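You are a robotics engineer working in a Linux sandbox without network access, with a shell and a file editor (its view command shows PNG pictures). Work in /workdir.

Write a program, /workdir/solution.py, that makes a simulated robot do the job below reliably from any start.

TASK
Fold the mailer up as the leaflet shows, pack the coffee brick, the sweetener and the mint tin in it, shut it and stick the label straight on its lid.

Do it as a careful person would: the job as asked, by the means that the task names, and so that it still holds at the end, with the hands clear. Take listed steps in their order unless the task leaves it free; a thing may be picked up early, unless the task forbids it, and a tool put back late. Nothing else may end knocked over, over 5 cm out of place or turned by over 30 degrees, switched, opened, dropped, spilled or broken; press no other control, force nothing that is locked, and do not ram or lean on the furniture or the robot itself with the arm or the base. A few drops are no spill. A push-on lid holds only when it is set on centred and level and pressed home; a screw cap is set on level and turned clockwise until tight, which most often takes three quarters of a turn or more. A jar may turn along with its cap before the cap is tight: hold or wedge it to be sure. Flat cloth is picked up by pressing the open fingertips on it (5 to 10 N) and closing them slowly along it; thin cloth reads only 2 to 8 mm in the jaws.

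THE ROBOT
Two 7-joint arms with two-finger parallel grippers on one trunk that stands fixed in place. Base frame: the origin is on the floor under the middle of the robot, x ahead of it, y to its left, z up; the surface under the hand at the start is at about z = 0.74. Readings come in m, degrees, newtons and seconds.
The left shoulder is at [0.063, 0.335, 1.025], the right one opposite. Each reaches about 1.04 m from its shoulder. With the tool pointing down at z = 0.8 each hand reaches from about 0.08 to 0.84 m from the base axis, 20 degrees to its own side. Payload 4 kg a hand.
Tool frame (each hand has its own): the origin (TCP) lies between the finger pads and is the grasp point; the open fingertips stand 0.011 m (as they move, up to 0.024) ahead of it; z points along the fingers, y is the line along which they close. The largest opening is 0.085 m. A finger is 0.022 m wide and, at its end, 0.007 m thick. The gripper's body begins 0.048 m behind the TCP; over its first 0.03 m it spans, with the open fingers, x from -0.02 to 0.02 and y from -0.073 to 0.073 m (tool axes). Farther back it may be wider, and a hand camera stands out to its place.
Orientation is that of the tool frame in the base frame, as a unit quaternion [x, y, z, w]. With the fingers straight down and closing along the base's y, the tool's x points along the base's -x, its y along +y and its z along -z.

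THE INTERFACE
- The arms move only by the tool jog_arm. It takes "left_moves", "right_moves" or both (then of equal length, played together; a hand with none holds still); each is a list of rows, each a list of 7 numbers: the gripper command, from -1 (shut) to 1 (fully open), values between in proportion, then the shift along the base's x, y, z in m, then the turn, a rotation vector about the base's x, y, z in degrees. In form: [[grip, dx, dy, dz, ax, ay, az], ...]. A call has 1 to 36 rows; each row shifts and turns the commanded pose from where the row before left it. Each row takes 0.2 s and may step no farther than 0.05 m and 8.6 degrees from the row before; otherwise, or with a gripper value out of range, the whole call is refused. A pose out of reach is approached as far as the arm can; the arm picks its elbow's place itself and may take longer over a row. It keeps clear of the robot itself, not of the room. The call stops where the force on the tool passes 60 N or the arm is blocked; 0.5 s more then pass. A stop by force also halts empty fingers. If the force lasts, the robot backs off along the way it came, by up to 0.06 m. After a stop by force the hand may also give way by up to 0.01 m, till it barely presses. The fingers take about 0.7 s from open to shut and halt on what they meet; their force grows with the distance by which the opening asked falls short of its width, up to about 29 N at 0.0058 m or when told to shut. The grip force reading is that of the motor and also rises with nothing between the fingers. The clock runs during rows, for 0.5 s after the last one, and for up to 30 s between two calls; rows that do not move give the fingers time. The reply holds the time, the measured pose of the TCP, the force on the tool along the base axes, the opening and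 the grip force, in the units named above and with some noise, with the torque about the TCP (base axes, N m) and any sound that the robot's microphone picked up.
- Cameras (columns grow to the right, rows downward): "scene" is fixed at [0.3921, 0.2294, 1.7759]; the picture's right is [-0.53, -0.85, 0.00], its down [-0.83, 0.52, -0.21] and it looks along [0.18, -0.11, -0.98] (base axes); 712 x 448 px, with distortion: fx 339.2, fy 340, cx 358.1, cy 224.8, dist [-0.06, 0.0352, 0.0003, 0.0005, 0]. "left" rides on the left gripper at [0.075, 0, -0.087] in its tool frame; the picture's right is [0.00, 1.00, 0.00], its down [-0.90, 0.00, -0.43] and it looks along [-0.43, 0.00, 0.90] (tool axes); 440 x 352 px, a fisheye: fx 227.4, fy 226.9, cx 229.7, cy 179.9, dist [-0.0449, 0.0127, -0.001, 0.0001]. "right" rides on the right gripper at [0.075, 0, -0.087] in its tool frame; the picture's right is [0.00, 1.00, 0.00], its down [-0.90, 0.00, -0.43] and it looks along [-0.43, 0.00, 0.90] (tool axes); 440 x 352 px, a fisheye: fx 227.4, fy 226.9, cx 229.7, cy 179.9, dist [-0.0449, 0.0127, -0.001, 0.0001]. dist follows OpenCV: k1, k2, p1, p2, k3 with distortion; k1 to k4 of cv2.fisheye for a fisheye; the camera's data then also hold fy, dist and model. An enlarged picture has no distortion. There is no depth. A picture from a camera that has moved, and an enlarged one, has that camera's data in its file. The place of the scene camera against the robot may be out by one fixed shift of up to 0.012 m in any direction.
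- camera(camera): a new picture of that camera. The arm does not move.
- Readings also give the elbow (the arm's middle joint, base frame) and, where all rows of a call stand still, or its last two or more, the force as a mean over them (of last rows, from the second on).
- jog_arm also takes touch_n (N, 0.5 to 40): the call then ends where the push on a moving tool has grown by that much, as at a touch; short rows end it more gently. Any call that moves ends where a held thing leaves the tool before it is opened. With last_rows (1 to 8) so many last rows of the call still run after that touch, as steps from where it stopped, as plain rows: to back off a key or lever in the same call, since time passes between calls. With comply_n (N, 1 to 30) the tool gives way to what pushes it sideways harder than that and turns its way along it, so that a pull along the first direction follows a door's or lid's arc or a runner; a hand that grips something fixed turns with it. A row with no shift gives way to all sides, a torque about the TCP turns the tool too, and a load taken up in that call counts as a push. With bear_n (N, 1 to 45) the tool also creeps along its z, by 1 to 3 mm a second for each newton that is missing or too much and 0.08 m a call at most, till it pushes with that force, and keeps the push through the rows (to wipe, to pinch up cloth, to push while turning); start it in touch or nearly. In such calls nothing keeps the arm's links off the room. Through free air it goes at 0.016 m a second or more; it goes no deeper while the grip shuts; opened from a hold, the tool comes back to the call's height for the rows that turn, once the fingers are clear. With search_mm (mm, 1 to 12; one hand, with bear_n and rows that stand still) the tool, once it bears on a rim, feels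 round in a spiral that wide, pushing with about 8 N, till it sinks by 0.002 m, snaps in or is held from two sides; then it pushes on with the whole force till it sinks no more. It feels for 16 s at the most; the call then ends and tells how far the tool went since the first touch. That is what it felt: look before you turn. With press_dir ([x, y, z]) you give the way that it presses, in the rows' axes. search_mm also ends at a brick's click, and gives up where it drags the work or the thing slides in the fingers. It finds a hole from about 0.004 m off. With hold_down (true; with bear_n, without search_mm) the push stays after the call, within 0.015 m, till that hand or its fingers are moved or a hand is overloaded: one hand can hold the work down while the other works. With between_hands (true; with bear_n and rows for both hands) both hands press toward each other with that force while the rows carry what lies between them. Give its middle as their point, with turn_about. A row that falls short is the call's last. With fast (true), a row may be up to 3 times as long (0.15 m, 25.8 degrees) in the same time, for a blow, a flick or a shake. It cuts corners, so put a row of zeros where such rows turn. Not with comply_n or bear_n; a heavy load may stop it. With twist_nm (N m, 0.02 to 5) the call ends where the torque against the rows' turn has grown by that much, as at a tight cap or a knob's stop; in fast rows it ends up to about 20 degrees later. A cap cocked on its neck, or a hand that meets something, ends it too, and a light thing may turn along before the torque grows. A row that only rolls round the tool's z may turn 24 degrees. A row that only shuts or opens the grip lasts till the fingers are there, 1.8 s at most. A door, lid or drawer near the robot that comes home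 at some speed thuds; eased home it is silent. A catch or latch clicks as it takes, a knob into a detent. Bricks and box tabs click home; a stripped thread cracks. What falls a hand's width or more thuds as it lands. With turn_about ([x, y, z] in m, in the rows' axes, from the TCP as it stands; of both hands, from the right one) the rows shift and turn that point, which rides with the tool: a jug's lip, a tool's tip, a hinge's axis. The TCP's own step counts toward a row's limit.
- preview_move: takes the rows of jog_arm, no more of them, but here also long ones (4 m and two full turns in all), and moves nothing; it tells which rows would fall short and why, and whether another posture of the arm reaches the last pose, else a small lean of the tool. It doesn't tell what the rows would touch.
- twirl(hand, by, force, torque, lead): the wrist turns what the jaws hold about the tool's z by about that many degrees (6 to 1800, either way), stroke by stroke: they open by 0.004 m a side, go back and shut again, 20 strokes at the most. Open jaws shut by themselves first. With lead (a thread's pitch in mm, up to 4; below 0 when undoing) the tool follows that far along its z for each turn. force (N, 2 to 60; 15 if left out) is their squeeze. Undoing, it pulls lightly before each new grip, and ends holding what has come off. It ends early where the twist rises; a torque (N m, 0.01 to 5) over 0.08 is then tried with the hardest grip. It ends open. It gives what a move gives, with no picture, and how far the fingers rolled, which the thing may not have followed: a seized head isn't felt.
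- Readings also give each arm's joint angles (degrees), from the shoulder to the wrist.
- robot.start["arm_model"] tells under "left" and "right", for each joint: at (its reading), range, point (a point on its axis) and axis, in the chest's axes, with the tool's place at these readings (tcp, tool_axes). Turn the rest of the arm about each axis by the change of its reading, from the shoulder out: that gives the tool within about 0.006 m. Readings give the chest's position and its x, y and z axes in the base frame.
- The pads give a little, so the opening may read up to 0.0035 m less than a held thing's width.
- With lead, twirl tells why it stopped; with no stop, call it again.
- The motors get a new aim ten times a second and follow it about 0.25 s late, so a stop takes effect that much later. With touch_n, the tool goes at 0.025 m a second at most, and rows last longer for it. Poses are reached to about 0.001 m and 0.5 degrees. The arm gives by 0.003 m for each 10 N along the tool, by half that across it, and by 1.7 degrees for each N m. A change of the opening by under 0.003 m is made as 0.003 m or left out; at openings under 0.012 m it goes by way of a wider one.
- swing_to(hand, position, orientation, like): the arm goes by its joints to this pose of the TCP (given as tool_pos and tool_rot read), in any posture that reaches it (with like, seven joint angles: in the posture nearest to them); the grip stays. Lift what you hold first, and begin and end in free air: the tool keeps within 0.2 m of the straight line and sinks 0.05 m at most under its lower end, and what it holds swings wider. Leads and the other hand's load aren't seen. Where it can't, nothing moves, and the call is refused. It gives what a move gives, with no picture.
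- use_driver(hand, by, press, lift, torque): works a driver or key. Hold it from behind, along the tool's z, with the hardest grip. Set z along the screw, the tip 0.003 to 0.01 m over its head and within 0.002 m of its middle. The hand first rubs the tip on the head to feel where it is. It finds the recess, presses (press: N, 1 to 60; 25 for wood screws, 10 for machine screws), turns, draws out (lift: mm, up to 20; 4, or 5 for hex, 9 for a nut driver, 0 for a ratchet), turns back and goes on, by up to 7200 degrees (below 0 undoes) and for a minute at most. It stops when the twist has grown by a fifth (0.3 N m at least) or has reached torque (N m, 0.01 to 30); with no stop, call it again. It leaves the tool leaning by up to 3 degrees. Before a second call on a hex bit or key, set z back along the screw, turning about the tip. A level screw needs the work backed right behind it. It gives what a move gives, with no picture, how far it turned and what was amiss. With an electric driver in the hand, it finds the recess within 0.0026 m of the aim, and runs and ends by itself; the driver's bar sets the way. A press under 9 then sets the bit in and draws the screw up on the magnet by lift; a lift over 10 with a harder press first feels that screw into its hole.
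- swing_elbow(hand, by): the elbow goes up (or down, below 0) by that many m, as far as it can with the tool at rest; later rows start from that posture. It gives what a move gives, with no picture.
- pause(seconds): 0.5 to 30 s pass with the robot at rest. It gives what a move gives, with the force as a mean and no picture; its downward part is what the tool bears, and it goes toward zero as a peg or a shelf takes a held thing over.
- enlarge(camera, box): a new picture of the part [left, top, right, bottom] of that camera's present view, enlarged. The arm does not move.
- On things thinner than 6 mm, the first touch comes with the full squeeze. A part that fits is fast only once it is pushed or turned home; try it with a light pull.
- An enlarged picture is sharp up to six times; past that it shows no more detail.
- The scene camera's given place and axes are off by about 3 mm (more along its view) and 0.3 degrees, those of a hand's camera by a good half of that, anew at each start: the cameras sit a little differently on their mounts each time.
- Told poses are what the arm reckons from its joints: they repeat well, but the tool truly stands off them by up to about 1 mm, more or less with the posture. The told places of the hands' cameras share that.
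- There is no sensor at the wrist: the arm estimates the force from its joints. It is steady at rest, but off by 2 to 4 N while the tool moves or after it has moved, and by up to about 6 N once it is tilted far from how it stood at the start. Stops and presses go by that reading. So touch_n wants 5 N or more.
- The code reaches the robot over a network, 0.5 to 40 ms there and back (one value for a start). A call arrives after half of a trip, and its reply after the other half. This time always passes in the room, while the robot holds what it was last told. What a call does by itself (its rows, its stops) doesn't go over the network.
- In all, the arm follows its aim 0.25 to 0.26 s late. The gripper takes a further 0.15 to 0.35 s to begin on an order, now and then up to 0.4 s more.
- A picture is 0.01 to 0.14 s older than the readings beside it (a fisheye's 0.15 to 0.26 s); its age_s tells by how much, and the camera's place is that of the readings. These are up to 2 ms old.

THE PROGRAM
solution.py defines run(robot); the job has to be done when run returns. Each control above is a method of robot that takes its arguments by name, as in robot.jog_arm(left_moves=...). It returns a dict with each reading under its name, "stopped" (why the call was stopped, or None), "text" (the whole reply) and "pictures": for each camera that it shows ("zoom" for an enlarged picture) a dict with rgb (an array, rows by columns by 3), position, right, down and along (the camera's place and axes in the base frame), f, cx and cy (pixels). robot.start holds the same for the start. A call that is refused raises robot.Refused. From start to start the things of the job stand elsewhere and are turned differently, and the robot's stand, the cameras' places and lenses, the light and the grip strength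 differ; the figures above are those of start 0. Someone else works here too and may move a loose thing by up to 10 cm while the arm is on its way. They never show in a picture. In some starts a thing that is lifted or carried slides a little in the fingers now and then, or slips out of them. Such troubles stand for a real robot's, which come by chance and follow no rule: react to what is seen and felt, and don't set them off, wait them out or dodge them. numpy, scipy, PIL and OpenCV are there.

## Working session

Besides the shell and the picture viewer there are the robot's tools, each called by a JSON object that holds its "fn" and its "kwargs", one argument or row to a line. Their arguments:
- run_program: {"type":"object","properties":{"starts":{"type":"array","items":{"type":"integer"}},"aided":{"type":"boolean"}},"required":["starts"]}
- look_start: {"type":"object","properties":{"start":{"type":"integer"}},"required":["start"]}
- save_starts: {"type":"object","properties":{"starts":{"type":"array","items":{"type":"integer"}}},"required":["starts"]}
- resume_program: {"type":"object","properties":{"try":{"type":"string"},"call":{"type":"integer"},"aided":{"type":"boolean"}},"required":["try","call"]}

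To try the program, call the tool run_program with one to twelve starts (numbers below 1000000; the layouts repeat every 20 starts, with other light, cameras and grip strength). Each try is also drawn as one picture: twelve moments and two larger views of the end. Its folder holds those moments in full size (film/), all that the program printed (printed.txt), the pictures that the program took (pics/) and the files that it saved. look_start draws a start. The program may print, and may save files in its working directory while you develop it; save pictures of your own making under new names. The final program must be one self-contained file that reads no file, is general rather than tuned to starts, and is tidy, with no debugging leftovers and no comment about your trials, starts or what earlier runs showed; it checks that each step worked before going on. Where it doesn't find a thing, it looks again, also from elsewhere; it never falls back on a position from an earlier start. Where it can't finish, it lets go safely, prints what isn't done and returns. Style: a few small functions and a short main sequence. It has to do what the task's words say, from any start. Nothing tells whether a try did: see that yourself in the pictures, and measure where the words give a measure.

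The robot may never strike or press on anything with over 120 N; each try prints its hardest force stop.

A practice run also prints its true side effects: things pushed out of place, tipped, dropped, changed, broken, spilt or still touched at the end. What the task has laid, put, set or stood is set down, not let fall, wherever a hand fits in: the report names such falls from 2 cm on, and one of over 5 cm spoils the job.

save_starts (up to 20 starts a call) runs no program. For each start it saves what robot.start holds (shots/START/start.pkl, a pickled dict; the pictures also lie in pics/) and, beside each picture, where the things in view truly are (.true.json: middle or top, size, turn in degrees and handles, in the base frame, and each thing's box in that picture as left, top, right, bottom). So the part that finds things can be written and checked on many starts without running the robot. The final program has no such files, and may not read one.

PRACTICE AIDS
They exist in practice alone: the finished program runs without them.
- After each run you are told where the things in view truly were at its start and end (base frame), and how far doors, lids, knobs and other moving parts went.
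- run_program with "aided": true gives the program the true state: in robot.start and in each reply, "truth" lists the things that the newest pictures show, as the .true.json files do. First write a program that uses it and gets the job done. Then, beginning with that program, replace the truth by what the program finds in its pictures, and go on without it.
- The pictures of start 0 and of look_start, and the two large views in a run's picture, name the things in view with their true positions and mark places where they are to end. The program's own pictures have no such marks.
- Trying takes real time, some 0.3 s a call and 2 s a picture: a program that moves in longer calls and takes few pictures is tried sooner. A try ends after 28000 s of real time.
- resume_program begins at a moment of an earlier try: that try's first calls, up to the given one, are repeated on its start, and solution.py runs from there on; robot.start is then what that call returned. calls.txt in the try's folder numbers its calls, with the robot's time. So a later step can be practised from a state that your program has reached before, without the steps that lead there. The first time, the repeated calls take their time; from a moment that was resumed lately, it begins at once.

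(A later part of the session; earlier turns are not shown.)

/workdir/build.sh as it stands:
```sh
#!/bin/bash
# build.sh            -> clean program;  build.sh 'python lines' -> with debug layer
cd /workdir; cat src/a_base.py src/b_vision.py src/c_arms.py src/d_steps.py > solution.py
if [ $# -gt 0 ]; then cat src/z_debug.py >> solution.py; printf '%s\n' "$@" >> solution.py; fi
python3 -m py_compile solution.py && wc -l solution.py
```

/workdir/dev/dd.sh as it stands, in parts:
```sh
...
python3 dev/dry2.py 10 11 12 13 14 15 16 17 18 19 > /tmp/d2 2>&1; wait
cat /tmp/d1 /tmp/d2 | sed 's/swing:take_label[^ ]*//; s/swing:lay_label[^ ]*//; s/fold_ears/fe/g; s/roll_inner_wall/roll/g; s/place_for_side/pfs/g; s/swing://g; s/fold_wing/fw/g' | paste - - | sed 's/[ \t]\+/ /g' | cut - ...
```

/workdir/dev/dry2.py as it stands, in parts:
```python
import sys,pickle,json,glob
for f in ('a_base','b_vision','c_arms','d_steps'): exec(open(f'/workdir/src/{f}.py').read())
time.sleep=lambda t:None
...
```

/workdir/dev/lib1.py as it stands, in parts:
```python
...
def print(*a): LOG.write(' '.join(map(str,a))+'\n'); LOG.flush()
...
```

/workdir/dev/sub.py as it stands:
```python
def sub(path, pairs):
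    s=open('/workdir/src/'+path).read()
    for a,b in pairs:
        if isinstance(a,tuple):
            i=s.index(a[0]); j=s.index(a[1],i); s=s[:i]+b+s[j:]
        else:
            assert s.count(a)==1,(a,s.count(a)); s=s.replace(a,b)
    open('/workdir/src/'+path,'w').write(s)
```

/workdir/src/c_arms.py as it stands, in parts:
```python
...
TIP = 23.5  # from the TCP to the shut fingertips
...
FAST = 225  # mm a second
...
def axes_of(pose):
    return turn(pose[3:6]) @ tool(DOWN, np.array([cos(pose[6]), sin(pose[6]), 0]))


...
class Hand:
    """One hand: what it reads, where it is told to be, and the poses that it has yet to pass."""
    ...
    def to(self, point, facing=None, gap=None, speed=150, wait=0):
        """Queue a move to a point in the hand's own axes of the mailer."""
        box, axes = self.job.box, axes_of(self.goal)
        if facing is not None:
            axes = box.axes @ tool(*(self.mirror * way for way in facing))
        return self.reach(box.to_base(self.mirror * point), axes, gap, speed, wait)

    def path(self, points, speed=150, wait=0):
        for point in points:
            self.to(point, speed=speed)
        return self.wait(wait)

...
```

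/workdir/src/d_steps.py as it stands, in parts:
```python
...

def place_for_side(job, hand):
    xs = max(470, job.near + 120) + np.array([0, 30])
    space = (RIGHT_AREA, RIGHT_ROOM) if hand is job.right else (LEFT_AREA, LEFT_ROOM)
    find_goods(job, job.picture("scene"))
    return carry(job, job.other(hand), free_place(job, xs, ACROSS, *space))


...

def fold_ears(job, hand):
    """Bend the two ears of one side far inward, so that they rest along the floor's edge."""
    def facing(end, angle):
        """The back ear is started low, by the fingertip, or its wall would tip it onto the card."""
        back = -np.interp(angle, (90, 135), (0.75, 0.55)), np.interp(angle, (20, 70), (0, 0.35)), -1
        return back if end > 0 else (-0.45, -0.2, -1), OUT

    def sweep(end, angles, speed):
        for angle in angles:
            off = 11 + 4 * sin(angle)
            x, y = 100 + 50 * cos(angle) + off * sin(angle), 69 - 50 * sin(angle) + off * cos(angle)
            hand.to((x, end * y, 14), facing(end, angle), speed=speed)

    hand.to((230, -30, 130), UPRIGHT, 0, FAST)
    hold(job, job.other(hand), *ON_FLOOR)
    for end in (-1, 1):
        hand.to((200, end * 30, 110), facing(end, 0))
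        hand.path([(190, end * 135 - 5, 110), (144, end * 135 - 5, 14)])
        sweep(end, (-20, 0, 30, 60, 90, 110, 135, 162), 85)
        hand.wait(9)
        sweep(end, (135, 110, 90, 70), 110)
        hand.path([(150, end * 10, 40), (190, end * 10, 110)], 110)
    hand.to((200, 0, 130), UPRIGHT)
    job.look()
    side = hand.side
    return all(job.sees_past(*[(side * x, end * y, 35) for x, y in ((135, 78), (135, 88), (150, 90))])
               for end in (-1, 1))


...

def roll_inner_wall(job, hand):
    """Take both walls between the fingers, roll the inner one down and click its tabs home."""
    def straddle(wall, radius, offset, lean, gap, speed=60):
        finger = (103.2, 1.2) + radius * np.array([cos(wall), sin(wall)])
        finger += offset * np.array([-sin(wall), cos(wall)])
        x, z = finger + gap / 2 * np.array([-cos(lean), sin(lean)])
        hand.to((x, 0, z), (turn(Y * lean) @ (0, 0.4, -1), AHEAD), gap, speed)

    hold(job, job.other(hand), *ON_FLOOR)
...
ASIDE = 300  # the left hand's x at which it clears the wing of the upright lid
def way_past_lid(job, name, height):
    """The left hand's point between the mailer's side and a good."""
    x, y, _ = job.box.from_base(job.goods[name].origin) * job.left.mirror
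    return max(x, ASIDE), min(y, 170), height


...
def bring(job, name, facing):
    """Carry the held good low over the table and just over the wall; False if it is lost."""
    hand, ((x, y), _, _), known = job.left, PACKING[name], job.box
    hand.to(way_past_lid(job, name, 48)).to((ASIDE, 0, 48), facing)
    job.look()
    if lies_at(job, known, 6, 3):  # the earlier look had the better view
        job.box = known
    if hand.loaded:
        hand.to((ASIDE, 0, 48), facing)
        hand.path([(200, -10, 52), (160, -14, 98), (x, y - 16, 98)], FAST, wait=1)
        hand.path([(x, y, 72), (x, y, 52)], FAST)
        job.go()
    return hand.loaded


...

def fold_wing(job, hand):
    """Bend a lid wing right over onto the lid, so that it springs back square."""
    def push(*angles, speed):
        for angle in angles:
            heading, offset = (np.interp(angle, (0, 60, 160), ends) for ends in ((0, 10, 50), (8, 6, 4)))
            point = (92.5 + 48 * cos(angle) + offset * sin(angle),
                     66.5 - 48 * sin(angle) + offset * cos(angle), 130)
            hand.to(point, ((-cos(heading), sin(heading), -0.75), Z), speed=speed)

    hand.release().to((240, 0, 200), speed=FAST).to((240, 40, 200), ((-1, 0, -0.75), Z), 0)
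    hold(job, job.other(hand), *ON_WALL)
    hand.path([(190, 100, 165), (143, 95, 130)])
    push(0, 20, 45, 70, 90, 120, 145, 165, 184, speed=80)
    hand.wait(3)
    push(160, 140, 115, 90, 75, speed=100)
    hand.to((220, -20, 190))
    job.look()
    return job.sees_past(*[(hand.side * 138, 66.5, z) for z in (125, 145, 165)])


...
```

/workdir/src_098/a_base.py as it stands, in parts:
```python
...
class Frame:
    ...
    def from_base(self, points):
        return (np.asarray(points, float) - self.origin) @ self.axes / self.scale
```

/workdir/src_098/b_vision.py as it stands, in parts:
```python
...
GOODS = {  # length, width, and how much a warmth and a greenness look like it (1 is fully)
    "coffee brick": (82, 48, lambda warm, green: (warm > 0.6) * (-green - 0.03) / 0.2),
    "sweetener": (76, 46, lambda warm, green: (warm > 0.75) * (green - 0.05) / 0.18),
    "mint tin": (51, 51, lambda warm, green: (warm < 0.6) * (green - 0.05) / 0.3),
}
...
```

```bash
cd /workdir; export OMP_NUM_THREADS=1 OPENBLAS_NUM_THREADS=1; cat > dev/clear.py <<'EOF'
# hook for dry2: least distance of the left gripper to the upright lid's left wing while packing
import atexit
WING=np.array([(x,66.5,z) for x in np.arange(92,153,6) for z in np.arange(75,196,6) if z>75+(x-92)*0.85 and z<195-(x-92)*0.35],float)
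BODY=[((0,y,-z),20) for y in (-50,-25,0,25,50) for z in (20,50,70)]+[((0,0,-z),42) for z in range(100,340,20)]+[((75,0,-87),25)]
BP=np.array([b[0] for b in BODY],float); BR=np.array([b[1] for b in BODY])
CL={}
_rows=Hand.rows
def rows(self,count):
    r=_rows(self,count); st=self.job.robot.step
    if st.startswith('pack') and self.name=='left':
        for pose,_ in self.queue[:count]:
            w=self.job.box.from_base(pose[:3])*self.mirror
            if w[0]<170 and w[1]<10: continue
            A=axes_of(pose); P=self.job.box.from_base(pose[:3]-TIP*A[:,2]+BP@A.T)*self.mirror
            d=(np.linalg.norm(P[:,None]-WING[None],axis=2).min(1)-BR).min(); k=(s,st)
            if d<CL.get(k,(1e9,))[0]: CL[k]=(d,w)
    return r
Hand.rows=rows
def rep():
    for k,(d,w) in CL.items():
        if d<45: print('CLEAR',k,'%.0f'%d,w.round(),file=sys.stderr)
atexit.register(rep)
EOF
(X=dev/clear.py python3 dev/dry2.py 0 1 2 3 4 5 6 7 8 9 > /tmp/d1 2>/tmp/c1 &  X=dev/clear.py python3 dev/dry2.py 10 11 12 13 14 15 16 17 18 19 > /tmp/d2 2>/tmp/c2; wait); cat /tmp/c1 /tmp/c2;  cat /tmp/d1 /tmp/d2 | sed 's/swing:take_label[^ ]*//; s/swing:lay_label[^ ]*//; s/fold_ears/fe/g; s/roll_inner_wall/roll/g; s/place_for_side/pfs/g; s/swing://g; s/fold_wing/fw/g' | paste - - | sed 's/[ \t]\+/ /g' | cut -c1-220; sed 's#/workdir/src/#/workdir/src_098/#' dev/dry2.py > /tmp/dry_old.py; X=dev/clear.py python3 /tmp/dry_old.py 1 0 3 5 >/dev/null
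```

```text
CLEAR (0, 'pack.c') 42 [180. -12.  75.]
CLEAR (0, 'pack.s') 23 [267. 133.   7.]
CLEAR (0, 'pack.m') 9 [180. -12.  75.]
CLEAR (1, 'pack.c') 42 [180. -12.  75.]
CLEAR (1, 'pack.s') 42 [180. -12.  75.]
CLEAR (1, 'pack.m') 9 [180. -12.  75.]
CLEAR (2, 'pack.c') 42 [180. -12.  75.]
CLEAR (2, 'pack.s') 42 [180. -12.  75.]
CLEAR (2, 'pack.m') 20 [180. -12.  75.]
CLEAR (3, 'pack.c') 42 [180. -12.  75.]
CLEAR (3, 'pack.s') 42 [180. -12.  75.]
CLEAR (3, 'pack.m') 20 [180. -12.  75.]
CLEAR (4, 'pack.c') 42 [180. -12.  75.]
CLEAR (4, 'pack.s') 42 [180. -12.  75.]
CLEAR (4, 'pack.m') 9 [180. -12.  75.]
CLEAR (5, 'pack.c') 24 [287.  90.   7.]
CLEAR (5, 'pack.s') 42 [180. -12.  75.]
CLEAR (5, 'pack.m') 20 [180. -12.  75.]
CLEAR (6, 'pack.s') 42 [180. -12.  75.]
CLEAR (6, 'pack.m') 9 [180. -12.  75.]
CLEAR (7, 'pack.s') 42 [180. -12.  75.]
CLEAR (7, 'pack.m') 9 [180. -12.  75.]
CLEAR (8, 'pack.s') 42 [180. -12.  75.]
CLEAR (8, 'pack.m') 20 [180. -12.  75.]
CLEAR (9, 'pack.s') 42 [180. -12.  75.]
CLEAR (9, 'pack.m') 20 [180. -12.  75.]
CLEAR (10, 'pack.c') 42 [180. -12.  75.]
CLEAR (10, 'pack.s') 42 [180. -12.  75.]
CLEAR (10, 'pack.m') 20 [180. -12.  75.]
CLEAR (11, 'pack.c') 42 [180. -12.  75.]
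CLEAR (11, 'pack.s') 42 [180. -12.  75.]
CLEAR (11, 'pack.m') 20 [180. -12.  75.]
CLEAR (12, 'pack.c') 42 [180. -12.  75.]
CLEAR (12, 'pack.s') 42 [180. -12.  75.]
CLEAR (12, 'pack.m') 9 [180. -12.  75.]
CLEAR (13, 'pack.c') 42 [180. -12.  75.]
CLEAR (13, 'pack.s') 42 [180. -12.  75.]
CLEAR (13, 'pack.m') 20 [180. -12.  75.]
CLEAR (14, 'pack.c') 42 [180. -12.  75.]
CLEAR (14, 'pack.s') 42 [180. -12.  75.]
CLEAR (14, 'pack.m') 9 [180. -12.  75.]
CLEAR (15, 'pack.c') 42 [180. -12.  75.]
CLEAR (15, 'pack.s') 42 [180. -12.  75.]
CLEAR (15, 'pack.m') 20 [180. -12.  75.]
CLEAR (16, 'pack.c') 42 [180. -12.  75.]
CLEAR (16, 'pack.s') 42 [180. -12.  75.]
CLEAR (16, 'pack.m') 20 [180. -12.  75.]
CLEAR (17, 'pack.c') 42 [180. -12.  75.]
CLEAR (17, 'pack.s') 42 [180. -12.  75.]
CLEAR (17, 'pack.m') 9 [180. -12.  75.]
CLEAR (18, 'pack.c') 42 [180. -12.  75.]
CLEAR (18, 'pack.s') 42 [180. -12.  75.]
CLEAR (18, 'pack.m') 9 [180. -12.  75.]
CLEAR (19, 'pack.c') 42 [180. -12.  75.]
CLEAR (19, 'pack.s') 42 [180. -12.  75.]
CLEAR (19, 'pack.m') 20 [180. -12.  75.]
 0 492,20(c0) 400,-15(c0) 492,-15(c0) 492,-15(c0) 510,30(c0) t=541 elb 11 fe.l/r:170 fw.l/l j6=29; fw.r/r j6=27;
 1 456,65(c0) 400,30(c0) 470,30(c0) 470,30(c0) 510,30(c0) t=553 elb 9 fe.l/r:170 pack.c/l:175 fw.l/l j6=28; fw.r/r j6=27;
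 2 448,-50(c0) 400,-85(c0) 500,50(c185) 470,-130(c0) 510,30(c0) t=525 elb 9 fw.l/l j6=28; fw.r/r j6=29;
 3 403,60(c0) 379,50(c0) 500,115(c25) 500,20(c0) 510,30(c0) t=542 elb 7 pack.c/l:174 fw.l/l j6=29; fw.r/r j6=27;
 4 444,35(c0) 400,-40(c16) 470,55(c120) 500,-40(c69) 510,30(c0) t=667 elb 14 slide_blank/l:31 slide_blank/r:43 slide_blank/l:16 slide_blank/r:22 pfs.l/r:175 slide_blank/l SHORT11,5; fw.l/l j6=28; fw.r/r j6=27;
 5 399,25(c0) 379,25(c7) 470,95(c23) 470,0(c10) 510,30(c0) t=569 elb 8 pfs.l/r:174 pack.c/l:175 pack.s/l:174 fw.l/l j6=30; fw.r/r j6=26;
 6 500,40(c0) 400,30(c0) 500,30(c0) 500,15(c0) 510,30(c0) t=554 elb 12 pfs.l/r:175 fw.r/r j6=25;
 7 392,-20(c0) 392,-20(c0) 470,25(c0) 470,-10(c0) 510,30(c0) t=565 elb 11 pfs.l/r:174 pack.c/l:174 fw.l/l j6=28; fw.r/r j6=27;
 8 403,-30(c0) 350,-30(c0) 470,5(c23) 470,-55(c10) 510,30(c0) t=558 elb 15 pfs.l/r:175 fw.l/l j6=30; fw.r/r j6=27;
 9 396,-110(c0) 351,-110(c0) 470,-55(c2) 470,-110(c0) 510,30(c0) t=590 elb 11 slide_blank/l:28 slide_blank/r:17 slide_blank/l SHORT9,3; slide_blank/r j2=-7; raise_lid/r j2=-4; fw.l/l j6=29; fw.r/r j6=27;
10 403,-55(c0) 379,-85(c0) 470,35(c83) 470,-130(c0) 510,30(c0) t=543 elb 11 pfs.l/r:175 fw.l/l j6=30; fw.r/r j6=27;
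11 392,-45(c0) 392,-45(c0) 470,-55(c0) 470,-110(c0) 510,30(c0) t=541 elb 12 pfs.l/r:175 fw.l/l j6=22; fw.r/r j6=26;
12 484,100(c0) 400,30(c0) 484,30(c0) 484,30(c0) 510,30(c0) t=552 elb 8 fe.l/r:170 pack.c/l:175 fw.l/l j6=22; fw.r/r j6=27;
13 403,20(c0) 350,20(c0) 470,100(c42) 470,-10(c0) 510,30(c0) t=563 elb 9 pfs.l/r:175 pack.c/l:174 fw.l/l j6=29; fw.r/r j6=26;
14 496,-35(c0) 400,-35(c0) 496,-15(c0) 496,-50(c0) 510,30(c0) t=552 elb 14 pfs.l/r:175 fw.l/l j6=28; fw.r/r j6=27;
15 392,-30(c0) 392,-30(c0) 470,55(c17) 470,-15(c0) 510,30(c0) t=560 elb 11 pfs.l/r:175 pack.c/l:174 fw.l/l j6=24; fw.r/r j6=26;
16 452,20(c0) 400,10(c0) 470,75(c39) 470,-110(c0) 510,30(c0) t=548 elb 11 pfs.l/r:175 fw.r/r j6=26;
17 492,40(c0) 400,30(c0) 522,80(c18) 522,-15(c0) 510,30(c0) t=523 elb 7 fw.r/r j6=27;
18 448,-90(c0) 400,-110(c0) 500,-65(c43) 500,-130(c15) 510,30(c0) t=545 elb 11 pfs.l/r:174 fw.r/r j6=26;
19 395,-115(c0) 375,-120(c1) 470,-65(c61) 470,-130(c60) 510,30(c0) t=548 elb 13 pfs.l/r:175 raise_lid/r j2=-4; fw.r/r j6=27;CLEAR (1, 'pack.c') 42 [180. -12.  75.]
CLEAR (1, 'pack.s') 42 [180. -12.  75.]
CLEAR (1, 'pack.m') 9 [180. -12.  75.]
CLEAR (0, 'pack.c') 42 [180. -12.  75.]
CLEAR (0, 'pack.s') 23 [267. 133.   7.]
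CLEAR (0, 'pack.m') 9 [180. -12.  75.]
CLEAR (3, 'pack.c') 42 [180. -12.  75.]
CLEAR (3, 'pack.s') 42 [180. -12.  75.]
CLEAR (3, 'pack.m') 20 [180. -12.  75.]
CLEAR (5, 'pack.c') 24 [287.  90.   7.]
CLEAR (5, 'pack.s') 42 [180. -12.  75.]
CLEAR (5, 'pack.m') 20 [180. -12.  75.]
```

```bash
cd /workdir; export OMP_NUM_THREADS=1 OPENBLAS_NUM_THREADS=1; cat > /tmp/e.py <<'EOF'
exec(open('dev/sub.py').read())
sub('d_steps.py',[
('''        hand.to((ASIDE, 0, 48), facing)
        hand.path([(200, -10, 52), (160, -14, 98), (x, y - 16, 98)], FAST, wait=1)
''','''        hand.to((ASIDE, front, 48), facing)
        hand.path([(200, front, 52), (160, front, 98), (x, front, 98)], FAST, wait=1)
'''),
('''    hand.to(way_past_lid(job, name, 48)).to((ASIDE, 0, 48), facing)
''','''    front = GOODS[name][0] / 2 - 55  # as far from the lid as the front wall allows
    hand.to(way_past_lid(job, name, 48)).to((ASIDE, front, 48), facing)
'''),
])
EOF
python3 /tmp/e.py; X=dev/clear.py python3 dev/dry2.py 1 0 2>&1 | cut -c1-150; ./build.sh 'LAST=99'
```

```text
 1 456,65(c0) 400,30(c0) 470,30(c0) 470,30(c0) 510,30(c0) t=554 elb 9 swing:fold_ears.l/r:170 swing:pack.c/l:174 swing:take_label/r:82 swing:lay_label
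    fold_wing.r/r j6=27;
 0 492,20(c0) 400,-15(c0) 492,-15(c0) 492,-15(c0) 510,30(c0) t=541 elb 11 swing:fold_ears.l/r:170 swing:take_label/r:118 swing:lay_label/r:22 
    fold_wing.r/r j6=27;
CLEAR (1, 'pack.c') 43 [180. -14.  75.]
CLEAR (1, 'pack.m') 26 [180. -30.  75.]
CLEAR (0, 'pack.c') 43 [180. -14.  75.]
CLEAR (0, 'pack.s') 23 [267. 133.   7.]
CLEAR (0, 'pack.m') 26 [180. -30.  75.]
1655 solution.py
```

{"fn": "run_program", "kwargs": {
  "starts": [112,113,114,115,116,117,118,119,121,124,120,129]
}}

```text
start 112: the program ran to its end; ended at 648 s after 315 calls; force stops 0; side effects: none; picture: runs/099_start112/film.png
truly, at the start (base frame, m): mailer middle [0.539, 0.102, 0.741], turned -83.0 degrees; coffee brick middle [0.475, 0.422, 0.751], turned 156.0 degrees; mailer inside top [0.543, 0.102, 0.743], turned -83.0 degrees; sweetener middle [0.728, 0.353, 0.75], turned -139.0 degrees; mint tin middle [0.823, 0.344, 0.75], turned -29.0 degrees; label middle [0.71, -0.226, 0.815], turned -93.0 degrees; mailer left inner wall middle [0.513, 0.313, 0.741], turned to 0.0 degrees (shut 90.0, open 0.0); mailer left wall top middle [0.518, 0.276, 0.741], turned to 0.0 degrees (shut 90.0, open 0.0); mailer left outer wall middle [0.522, 0.239, 0.741], turned to 0.0 degrees (shut 90.0, open 0.0); mailer left back ear middle [0.622, 0.243, 0.741], turned to 0.0 degrees (shut 90.0, open 0.0); mailer right front ear middle [0.455, -0.039, 0.741], turned to -0.0 degrees (shut 90.0, open 0.0); mailer front wall middle [0.439, 0.09, 0.741], turned to 0.0 degrees (shut 90.0, open 0.0); mailer left front ear middle [0.424, 0.219, 0.741], turned to -0.0 degrees (shut 90.0, open 0.0); mailer left lid wing middle [0.725, 0.243, 0.741], turned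 to 0.0 degrees (shut 90.0, open 0.0); mailer right outer wall middle [0.555, -0.035, 0.741], turned to 0.0 degrees (shut 90.0, open 0.0); mailer right wall top middle [0.56, -0.073, 0.741], turned to 0.0 degrees (shut 90.0, open 0.0)
truly, at the end (base frame, m): label middle [0.507, 0.027, 0.81], turned -94.0 degrees; purple coffee capsule middle [0.495, -0.42, 0.762], turned -90.0 degrees; green coffee capsule middle [0.495, -0.505, 0.762], turned 71.0 degrees; green coffee capsule middle [0.58, -0.42, 0.762], turned -23.0 degrees; purple coffee capsule middle [0.58, -0.505, 0.762], turned 4.0 degrees; mailer left wall top middle [0.509, 0.128, 0.811], turned to 90.1 degrees (shut 90.0, open 0.0); spacer sleeve middle [0.505, -0.59, 0.756], turned -90.0 degrees; mailer left outer wall middle [0.509, 0.131, 0.776], turned to 89.6 degrees (shut 90.0, open 0.0); mailer left lid wing middle [0.51, 0.12, 0.782], turned to 89.2 degrees (shut 90.0, open 0.0); mailer left inner wall middle [0.509, 0.124, 0.776], turned to 89.3 degrees (shut 90.0, open 0.0); mailer right wall top middle [0.508, -0.072, 0.811], turned to 90.1 degrees (shut 90.0, open 0.0); tower knob middle [0.505, -0.66, 0.761], turned -90.0 degrees; mailer right outer wall middle [0.508, -0.076, 0.776], turned to 89.6 degrees (shut 90.0, open 0.0); mailer right lid wing middle [0.509, -0.064, 0.782], turned to 89.2 degrees (shut 90.0, open 0.0); mailer right inner wall middle [0.508, -0.068, 0.776], turned to 89.3 degrees (shut 90.0, open 0.0); pod tier middle [0.71, -0.45, 0.755], turned -90.0 degrees
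truly, parts that move: mailer left inner wall turns from 90 (shut) to 0 (open) degrees: 0 at the start, 0 to 122.5 on the way, 89.3 at the end; mailer left wall top turns from 90 (shut) to 0 (open) degrees: 0 at the start, -0.7 to 93.9 on the way, 90.1 at the end; mailer left outer wall turns from 90 (shut) to 0 (open) degrees: 0 at the start, -11.3 to 90.4 on the way, 89.6 at the end; mailer left back ear turns from 90 (shut) to 0 (open) degrees: 0 at the start, -26.7 to 106.5 on the way, 89.6 at the end; mailer right front ear turns from 90 (shut) to 0 (open) degrees: -0 at the start, -30.5 to 163.6 on the way, 89.6 at the end; mailer front wall turns from 90 (shut) to 0 (open) degrees: 0 at the start, 0 to 101.2 on the way, 89.4 at the end; mailer left front ear turns from 90 (shut) to 0 (open) degrees: -0 at the start, -30.5 to 172 on the way, 89.6 at the end; mailer left lid wing turns from 90 (shut) to 0 (open) degrees: 0 at the start, -1.4 to 101.8 on the way, 89.2 at the end

start 113: the program ran to its end; ended at 725 s after 356 calls; force stops 0; side effects: parcel label feed is still touched; parcel label is still touched; picture: runs/099_start113/film.png
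truly, at the start (base frame, m): mailer middle [0.376, 0.137, 0.741], turned -121.0 degrees; coffee brick middle [0.3, 0.373, 0.751], turned -34.0 degrees; mailer inside top [0.38, 0.135, 0.743], turned -121.0 degrees; sweetener middle [0.622, 0.335, 0.75], turned 10.0 degrees; mint tin middle [0.608, 0.256, 0.75], turned -82.0 degrees; label middle [0.518, -0.301, 0.815], turned -65.0 degrees; mill crank middle [0.555, 0.723, 0.758], turned -90.0 degrees; domed thumb nut middle [0.685, 0.665, 0.748], turned -90.0 degrees; mailer left inner wall middle [0.487, 0.319, 0.741], turned to 0.0 degrees (shut 90.0, open 0.0); shaft bridge middle [0.625, 0.73, 0.747], turned -90.0 degrees; mailer right back ear middle [0.394, -0.026, 0.741], turned to 0.0 degrees (shut 90.0, open 0.0); mailer right outer wall middle [0.305, 0.019, 0.741], turned to 0.0 degrees (shut 90.0, open 0.0); mailer right wall top middle [0.285, -0.013, 0.741], turned to 0.0 degrees (shut 90.0, open 0.0); mailer left wall top middle [0.468, 0.287, 0.741], turned to 0.0 degrees (shut 90.0, open 0.0); mailer right inner wall middle [0.266, -0.045, 0.741], turned to 0.0 degrees (shut 90.0, open 0.0); mailer right lid wing middle [0.487, -0.068, 0.741], turned to 0.0 degrees (shut 90.0, open 0.0)
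truly, at the end (base frame, m): label middle [0.522, -0.295, 0.831], turned -68.0 degrees; label feeder middle [0.551, -0.284, 0.784], turned -68.0 degrees; green coffee capsule middle [0.43, -0.42, 0.762], turned -23.0 degrees; pod tier middle [0.56, -0.45, 0.755], turned -90.0 degrees; purple coffee capsule middle [0.43, -0.505, 0.762], turned 4.0 degrees; purple coffee capsule middle [0.345, -0.42, 0.762], turned -90.0 degrees; green coffee capsule middle [0.345, -0.505, 0.762], turned 71.0 degrees; mailer right wall top middle [0.507, -0.074, 0.811], turned to 88.9 degrees (shut 90.0, open 0.0); mailer right outer wall middle [0.507, -0.077, 0.776], turned to 89.6 degrees (shut 90.0, open 0.0); pod tower base middle [0.495, -0.625, 0.799], turned -90.0 degrees; mailer right inner wall middle [0.507, -0.07, 0.777], turned to 90.6 degrees (shut 90.0, open 0.0); mailer right lid wing middle [0.507, -0.066, 0.782], turned to 89.6 degrees (shut 90.0, open 0.0); spacer sleeve middle [0.355, -0.59, 0.756], turned -90.0 degrees; tower knob middle [0.355, -0.66, 0.761], turned -90.0 degrees; mailer left wall top middle [0.508, 0.127, 0.81], turned to 93.0 degrees (shut 90.0, open 0.0); mailer left outer wall middle [0.508, 0.13, 0.776], turned to 89.6 degrees (shut 90.0, open 0.0)
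truly, parts that move: mailer left inner wall turns from 90 (shut) to 0 (open) degrees: 0 at the start, 0 to 108.3 on the way, 86.3 at the end; mailer right back ear turns from 90 (shut) to 0 (open) degrees: 0 at the start, -21.6 to 106.9 on the way, 89.6 at the end; mailer right outer wall turns from 90 (shut) to 0 (open) degrees: 0 at the start, 0 to 90.4 on the way, 89.6 at the end; mailer right wall top turns from 90 (shut) to 0 (open) degrees: 0 at the start, 0 to 92.2 on the way, 88.9 at the end; mailer left wall top turns from 90 (shut) to 0 (open) degrees: 0 at the start, -0.6 to 93.1 on the way, 93 at the end; mailer right inner wall turns from 90 (shut) to 0 (open) degrees: 0 at the start, 0 to 121.2 on the way, 90.6 at the end; mailer right lid wing turns from 90 (shut) to 0 (open) degrees: 0 at the start, -1.4 to 106.3 on the way, 89.6 at the end; mailer left front ear turns from 90 (shut) to 0 (open) degrees: -0 at the start, -33.5 to 162.5 on the way, 89.6 at the end

start 114: the program ran to its end; ended at 714 s after 359 calls; force stops 0; side effects: parcel label is still touched; picture: runs/099_start114/film.png
truly, at the start (base frame, m): mailer middle [0.535, -0.013, 0.741], turned -98.0 degrees; coffee brick middle [0.692, 0.211, 0.751], turned 171.0 degrees; mailer inside top [0.538, -0.013, 0.743], turned -98.0 degrees; sweetener middle [0.598, 0.31, 0.75], turned -71.0 degrees; mint tin middle [0.791, 0.166, 0.75], turned -62.0 degrees; label middle [0.656, -0.392, 0.815], turned -70.0 degrees; mailer left inner wall middle [0.563, 0.199, 0.741], turned to 0.0 degrees (shut 90.0, open 0.0); mailer left wall top middle [0.558, 0.162, 0.741], turned to 0.0 degrees (shut 90.0, open 0.0); mailer left front ear middle [0.453,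 0.129, 0.741], turned to -0.0 degrees (shut 90.0, open 0.0); mailer left outer wall middle [0.553, 0.124, 0.741], turned to 0.0 degrees (shut 90.0, open 0.0); mailer right front ear middle [0.418, -0.128, 0.741], turned to -0.0 degrees (shut 90.0, open 0.0); mailer right outer wall middle [0.516, -0.149, 0.741], turned to 0.0 degrees (shut 90.0, open 0.0); mailer right wall top middle [0.511, -0.187, 0.741], turned to 0.0 degrees (shut 90.0, open 0.0); mailer right inner wall middle [0.506, -0.224, 0.741], turned to 0.0 degrees (shut 90.0, open 0.0); mailer left back ear middle [0.651, 0.103, 0.741], turned to 0.0 degrees (shut 90.0, open 0.0); mailer front wall middle [0.435, 0.001, 0.741], turned to 0.0 degrees (shut 90.0, open 0.0)
truly, at the end (base frame, m): mailer middle [0.51, 0.029, 0.741], turned -90.0 degrees; label middle [0.4, -0.367, 0.973], turned 90.0 degrees; mailer left wall top middle [0.51, 0.129, 0.81], turned to 92.1 degrees (shut 90.0, open 0.0); mailer left lid wing middle [0.509, 0.121, 0.785], turned to 89.2 degrees (shut 90.0, open 0.0); mailer left outer wall middle [0.51, 0.133, 0.776], turned to 89.6 degrees (shut 90.0, open 0.0); mailer left inner wall middle [0.51, 0.125, 0.776], turned to 87.3 degrees (shut 90.0, open 0.0); mailer lid middle [0.511, 0.029, 0.811], turned to 88.6 degrees (shut 90.0, open 0.0); mailer back wall middle [0.576, 0.029, 0.776], turned to 91.1 degrees (shut 90.0, open 0.0); mailer tuck flap middle [0.446, 0.029, 0.78], turned to 91.0 degrees (shut 90.0, open 0.0); mailer front wall middle [0.443, 0.029, 0.776], turned to 89.2 degrees (shut 90.0, open 0.0); mailer right wall top middle [0.511, -0.071, 0.81], turned to 90.8 degrees (shut 90.0, open 0.0); mailer right lid wing middle [0.51, -0.063, 0.785], turned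 to 89.4 degrees (shut 90.0, open 0.0); mailer right outer wall middle [0.511, -0.074, 0.776], turned to 89.6 degrees (shut 90.0, open 0.0); purple coffee capsule middle [0.495, -0.52, 0.762], turned -90.0 degrees; green coffee capsule middle [0.58, -0.52, 0.762], turned -23.0 degrees; green coffee capsule middle [0.495, -0.605, 0.762], turned 71.0 degrees
truly, parts that move: mailer left inner wall turns from 90 (shut) to 0 (open) degrees: 0 at the start, 0 to 122.1 on the way, 87.3 at the end; mailer left wall top turns from 90 (shut) to 0 (open) degrees: 0 at the start, -0.6 to 94.1 on the way, 92.1 at the end; mailer left front ear turns from 90 (shut) to 0 (open) degrees: -0 at the start, -25.1 to 162.4 on the way, 89.6 at the end; mailer left outer wall turns from 90 (shut) to 0 (open) degrees: 0 at the start, -7.1 to 90.4 on the way, 89.6 at the end; mailer right front ear turns from 90 (shut) to 0 (open) degrees: -0 at the start, -25.1 to 158.6 on the way, 89.6 at the end; mailer right outer wall turns from 90 (shut) to 0 (open) degrees: 0 at the start, 0 to 90.4 on the way, 89.6 at the end; mailer right wall top turns from 90 (shut) to 0 (open) degrees: 0 at the start, 0 to 94.1 on the way, 90.8 at the end; mailer right inner wall turns from 90 (shut) to 0 (open) degrees: 0 at the start, 0 to 124.8 on the way, 88.6 at the end

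start 115: the program ran to its end; ended at 714 s after 336 calls; force stops 0; side effects: none; picture: runs/099_start115/film.png
truly, at the start (base frame, m): mailer middle [0.439, -0.03, 0.741], turned -61.0 degrees; coffee brick middle [0.716, 0.275, 0.751], turned -49.0 degrees; mailer inside top [0.442, -0.028, 0.743], turned -61.0 degrees; sweetener middle [0.412, 0.333, 0.75], turned 53.0 degrees; mint tin middle [0.607, 0.308, 0.75], turned -19.0 degrees; label middle [0.602, -0.324, 0.815], turned -76.0 degrees; mailer right outer wall middle [0.506, -0.15, 0.741], turned to 0.0 degrees (shut 90.0, open 0.0); mailer front wall middle [0.351, -0.079, 0.741], turned to 0.0 degrees (shut 90.0, open 0.0); mailer right front ear middle [0.416, -0.192, 0.741], turned to -0.0 degrees (shut 90.0, open 0.0); mailer left lid wing middle [0.557, 0.172, 0.741], turned to 0.0 degrees (shut 90.0, open 0.0); mailer right wall top middle [0.525, -0.183, 0.741], turned to 0.0 degrees (shut 90.0, open 0.0); mailer back wall middle [0.527, 0.02, 0.741], turned to -0.0 degrees (shut 90.0, open 0.0); mailer right back ear middle [0.589, -0.094, 0.741], turned to 0.0 degrees (shut 90.0, open 0.0); mailer right inner wall middle [0.543, -0.216, 0.741], turned to 0.0 degrees (shut 90.0, open 0.0); mill crank middle [0.605, 0.673, 0.758], turned -90.0 degrees; mailer left outer wall middle [0.371, 0.091, 0.741], turned to 0.0 degrees (shut 90.0, open 0.0)
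truly, at the end (base frame, m): mailer middle [0.51, 0.032, 0.741], turned -90.0 degrees; label middle [0.511, 0.032, 0.81], turned -92.0 degrees; purple coffee capsule middle [0.395, -0.47, 0.762], turned -90.0 degrees; green coffee capsule middle [0.48, -0.47, 0.762], turned -23.0 degrees; green coffee capsule middle [0.395, -0.555, 0.762], turned 71.0 degrees; purple coffee capsule middle [0.48, -0.555, 0.762], turned 4.0 degrees; mailer left wall top middle [0.511, 0.133, 0.81], turned to 92.0 degrees (shut 90.0, open 0.0); label feeder middle [0.636, -0.315, 0.777], turned -76.0 degrees; mailer left outer wall middle [0.511, 0.136, 0.776], turned to 89.6 degrees (shut 90.0, open 0.0); mailer left lid wing middle [0.511, 0.125, 0.782], turned to 89.2 degrees (shut 90.0, open 0.0); mailer left inner wall middle [0.511, 0.129, 0.776], turned to 87.4 degrees (shut 90.0, open 0.0); pod tier middle [0.61, -0.5, 0.755], turned -90.0 degrees; spacer sleeve middle [0.405, -0.64, 0.756], turned -90.0 degrees; mailer right wall top middle [0.51, -0.068, 0.811], turned to 90.3 degrees (shut 90.0, open 0.0); mailer right outer wall middle [0.51, -0.071, 0.776], turned to 89.6 degrees (shut 90.0, open 0.0); mailer right lid wing middle [0.51, -0.06, 0.782], turned to 89.3 degrees (shut 90.0, open 0.0)
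truly, parts that move: mailer right outer wall turns from 90 (shut) to 0 (open) degrees: 0 at the start, 0 to 90.4 on the way, 89.6 at the end; mailer front wall turns from 90 (shut) to 0 (open) degrees: 0 at the start, 0 to 104.6 on the way, 89.3 at the end; mailer right front ear turns from 90 (shut) to 0 (open) degrees: -0 at the start, -29.1 to 161.2 on the way, 89.6 at the end; mailer left lid wing turns from 90 (shut) to 0 (open) degrees: 0 at the start, -1.4 to 103 on the way, 89.2 at the end; mailer right wall top turns from 90 (shut) to 0 (open) degrees: 0 at the start, 0 to 93.7 on the way, 90.3 at the end; mailer back wall turns from 90 (shut) to 0 (open) degrees: -0 at the start, -0.1 to 148.5 on the way, 90.5 at the end; mailer right back ear turns from 90 (shut) to 0 (open) degrees: 0 at the start, -26 to 106.2 on the way, 89.6 at the end; mailer right inner wall turns from 90 (shut) to 0 (open) degrees: 0 at the start, 0 to 120.9 on the way, 89.1 at the end

start 116: the program ran to its end; ended at 642 s after 312 calls; force stops 0; side effects: none; picture: runs/099_start116/film.png
truly, at the start (base frame, m): mailer middle [0.464, 0.007, 0.741], turned -60.0 degrees; coffee brick middle [0.39, 0.365, 0.751], turned -96.0 degrees; mailer inside top [0.468, 0.009, 0.743], turned -60.0 degrees; sweetener middle [0.755, 0.311, 0.75], turned -25.0 degrees; mint tin middle [0.549, 0.313, 0.75], turned -108.0 degrees; label middle [0.605, -0.298, 0.815], turned -92.0 degrees; mailer right wall top middle [0.552, -0.146, 0.741], turned to 0.0 degrees (shut 90.0, open 0.0); mailer right outer wall middle [0.533, -0.113, 0.741], turned to 0.0 degrees (shut 90.0, open 0.0); mailer right inner wall middle [0.571, -0.178, 0.741], turned to 0.0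 degrees (shut 90.0, open 0.0); mailer right front ear middle [0.443, -0.156, 0.741], turned to -0.0 degrees (shut 90.0, open 0.0); mailer right back ear middle [0.616, -0.056, 0.741], turned to 0.0 degrees (shut 90.0, open 0.0); label feeder middle [0.641, -0.299, 0.777], turned -92.0 degrees; mailer front wall middle [0.377, -0.044, 0.741], turned to 0.0 degrees (shut 90.0, open 0.0); mailer back wall middle [0.552, 0.057, 0.741], turned to -0.0 degrees (shut 90.0, open 0.0); mailer left back ear middle [0.485, 0.169, 0.741], turned to 0.0 degrees (shut 90.0, open 0.0); mailer right lid wing middle [0.698, 0.005, 0.741], turned to 0.0 degrees (shut 90.0, open 0.0)
truly, at the end (base frame, m): label middle [0.51, 0.02, 0.81], turned -92.0 degrees; purple coffee capsule middle [0.445, -0.42, 0.762], turned -90.0 degrees; green coffee capsule middle [0.445, -0.505, 0.762], turned 71.0 degrees; green coffee capsule middle [0.53, -0.42, 0.762], turned -23.0 degrees; purple coffee capsule middle [0.53, -0.505, 0.762], turned 4.0 degrees; spacer sleeve middle [0.455, -0.59, 0.756], turned -90.0 degrees; mailer left wall top middle [0.511, 0.128, 0.81], turned to 91.7 degrees (shut 90.0, open 0.0); label feeder middle [0.642, -0.299, 0.777], turned -91.0 degrees; mailer left outer wall middle [0.511, 0.132, 0.776], turned to 89.6 degrees (shut 90.0, open 0.0); mailer left lid wing middle [0.511, 0.121, 0.782], turned to 89.2 degrees (shut 90.0, open 0.0); mailer left inner wall middle [0.511, 0.125, 0.776], turned to 87.7 degrees (shut 90.0, open 0.0); tower knob middle [0.455, -0.66, 0.761], turned -90.0 degrees; pod tier middle [0.66, -0.45, 0.755], turned -90.0 degrees; mailer right wall top middle [0.51, -0.072, 0.81], turned to 90.8 degrees (shut 90.0, open 0.0); mailer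 right outer wall middle [0.51, -0.075, 0.776], turned to 89.6 degrees (shut 90.0, open 0.0); mailer right lid wing middle [0.511, -0.064, 0.782], turned to 89.2 degrees (shut 90.0, open 0.0)
truly, parts that move: mailer right wall top turns from 90 (shut) to 0 (open) degrees: 0 at the start, 0 to 93.8 on the way, 90.8 at the end; mailer right outer wall turns from 90 (shut) to 0 (open) degrees: 0 at the start, 0 to 90.4 on the way, 89.6 at the end; mailer right inner wall turns from 90 (shut) to 0 (open) degrees: 0 at the start, 0 to 120.9 on the way, 88.6 at the end; mailer right front ear turns from 90 (shut) to 0 (open) degrees: -0 at the start, -28.7 to 162.7 on the way, 89.6 at the end; mailer right back ear turns from 90 (shut) to 0 (open) degrees: 0 at the start, -23.9 to 109.6 on the way, 89.6 at the end; mailer front wall turns from 90 (shut) to 0 (open) degrees: 0 at the start, 0 to 101.7 on the way, 89.4 at the end; mailer back wall turns from 90 (shut) to 0 (open) degrees: -0 at the start, -0.1 to 147.7 on the way, 90.5 at the end; mailer left back ear turns from 90 (shut) to 0 (open) degrees: 0 at the start, -23.9 to 100 on the way, 89.6 at the end

start 117: the program ran to its end; ended at 631 s after 314 calls; force stops 0; side effects: none; picture: runs/099_start117/film.png
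truly, at the start (base frame, m): mailer middle [0.586, 0.1, 0.741], turned -94.0 degrees; coffee brick middle [0.427, 0.331, 0.751], turned 68.0 degrees; mailer inside top [0.59, 0.1, 0.743], turned -94.0 degrees; sweetener middle [0.53, 0.426, 0.75], turned -144.0 degrees; mint tin middle [0.754, 0.308, 0.75], turned -78.0 degrees; label middle [0.488, -0.298, 0.815], turned -86.0 degrees; mailer right front ear middle [0.479, -0.023, 0.741], turned to -0.0 degrees (shut 90.0, open 0.0); mailer front wall middle [0.486, 0.107, 0.741], turned to 0.0 degrees (shut 90.0, open 0.0); mailer left inner wall middle [0.6, 0.313, 0.741], turned to 0.0 degrees (shut 90.0, open 0.0); mailer right outer wall middle [0.578, -0.037, 0.741], turned to 0.0 degrees (shut 90.0, open 0.0); mailer right wall top middle [0.575, -0.075, 0.741], turned to 0.0 degrees (shut 90.0, open 0.0); mailer left wall top middle [0.597, 0.276, 0.741], turned to 0.0 degrees (shut 90.0, open 0.0); mailer right inner wall middle [0.573, -0.112, 0.741], turned to 0.0 degrees (shut 90.0, open 0.0); mailer left front ear middle [0.495, 0.236, 0.741], turned to -0.0 degrees (shut 90.0, open 0.0); mailer left outer wall middle [0.595, 0.238, 0.741], turned to 0.0 degrees (shut 90.0, open 0.0); label feeder middle [0.524, -0.295, 0.777], turned -86.0 degrees
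truly, at the end (base frame, m): label middle [0.515, 0.028, 0.81], turned -90.0 degrees; purple coffee capsule middle [0.495, -0.42, 0.762], turned -90.0 degrees; label feeder middle [0.524, -0.295, 0.777], turned -86.0 degrees; green coffee capsule middle [0.495, -0.505, 0.762], turned 71.0 degrees; green coffee capsule middle [0.58, -0.42, 0.762], turned -23.0 degrees; purple coffee capsule middle [0.58, -0.505, 0.762], turned 4.0 degrees; mailer left wall top middle [0.511, 0.13, 0.81], turned to 91.9 degrees (shut 90.0, open 0.0); spacer sleeve middle [0.505, -0.59, 0.756], turned -90.0 degrees; mailer left outer wall middle [0.511, 0.133, 0.776], turned to 89.6 degrees (shut 90.0, open 0.0); mailer left lid wing middle [0.512, 0.122, 0.782], turned to 89.2 degrees (shut 90.0, open 0.0); mailer left inner wall middle [0.511, 0.126, 0.776], turned to 87.5 degrees (shut 90.0, open 0.0); mailer right wall top middle [0.512, -0.07, 0.811], turned to 82.0 degrees (shut 90.0, open 0.0); tower knob middle [0.505, -0.66, 0.761], turned -90.0 degrees; mailer right outer wall middle [0.512, -0.074, 0.776], turned to 89.7 degrees (shut 90.0, open 0.0); mailer right inner wall middle [0.512, -0.067, 0.777], turned to 97.4 degrees (shut 90.0, open 0.0); mailer right lid wing middle [0.513, -0.063, 0.782], turned to 89.2 degrees (shut 90.0, open 0.0)
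truly, parts that move: mailer right front ear turns from 90 (shut) to 0 (open) degrees: -0 at the start, -25.7 to 161 on the way, 89.6 at the end; mailer front wall turns from 90 (shut) to 0 (open) degrees: 0 at the start, 0 to 100.3 on the way, 89.3 at the end; mailer left inner wall turns from 90 (shut) to 0 (open) degrees: 0 at the start, 0 to 122.2 on the way, 87.5 at the end; mailer right outer wall turns from 90 (shut) to 0 (open) degrees: 0 at the start, 0 to 90.4 on the way, 89.7 at the end; mailer right wall top turns from 90 (shut) to 0 (open) degrees: 0 at the start, 0 to 85.5 on the way, 82 at the end; mailer left wall top turns from 90 (shut) to 0 (open) degrees: 0 at the start, -0.7 to 93.7 on the way, 91.9 at the end; mailer right inner wall turns from 90 (shut) to 0 (open) degrees: 0 at the start, 0 to 122.8 on the way, 97.4 at the end; mailer left front ear turns from 90 (shut) to 0 (open) degrees: -0 at the start, -25.7 to 168.1 on the way, 89.6 at the end

start 118: the program ran to its end; ended at 647 s after 313 calls; force stops 0; side effects: none; picture: runs/099_start118/film.png
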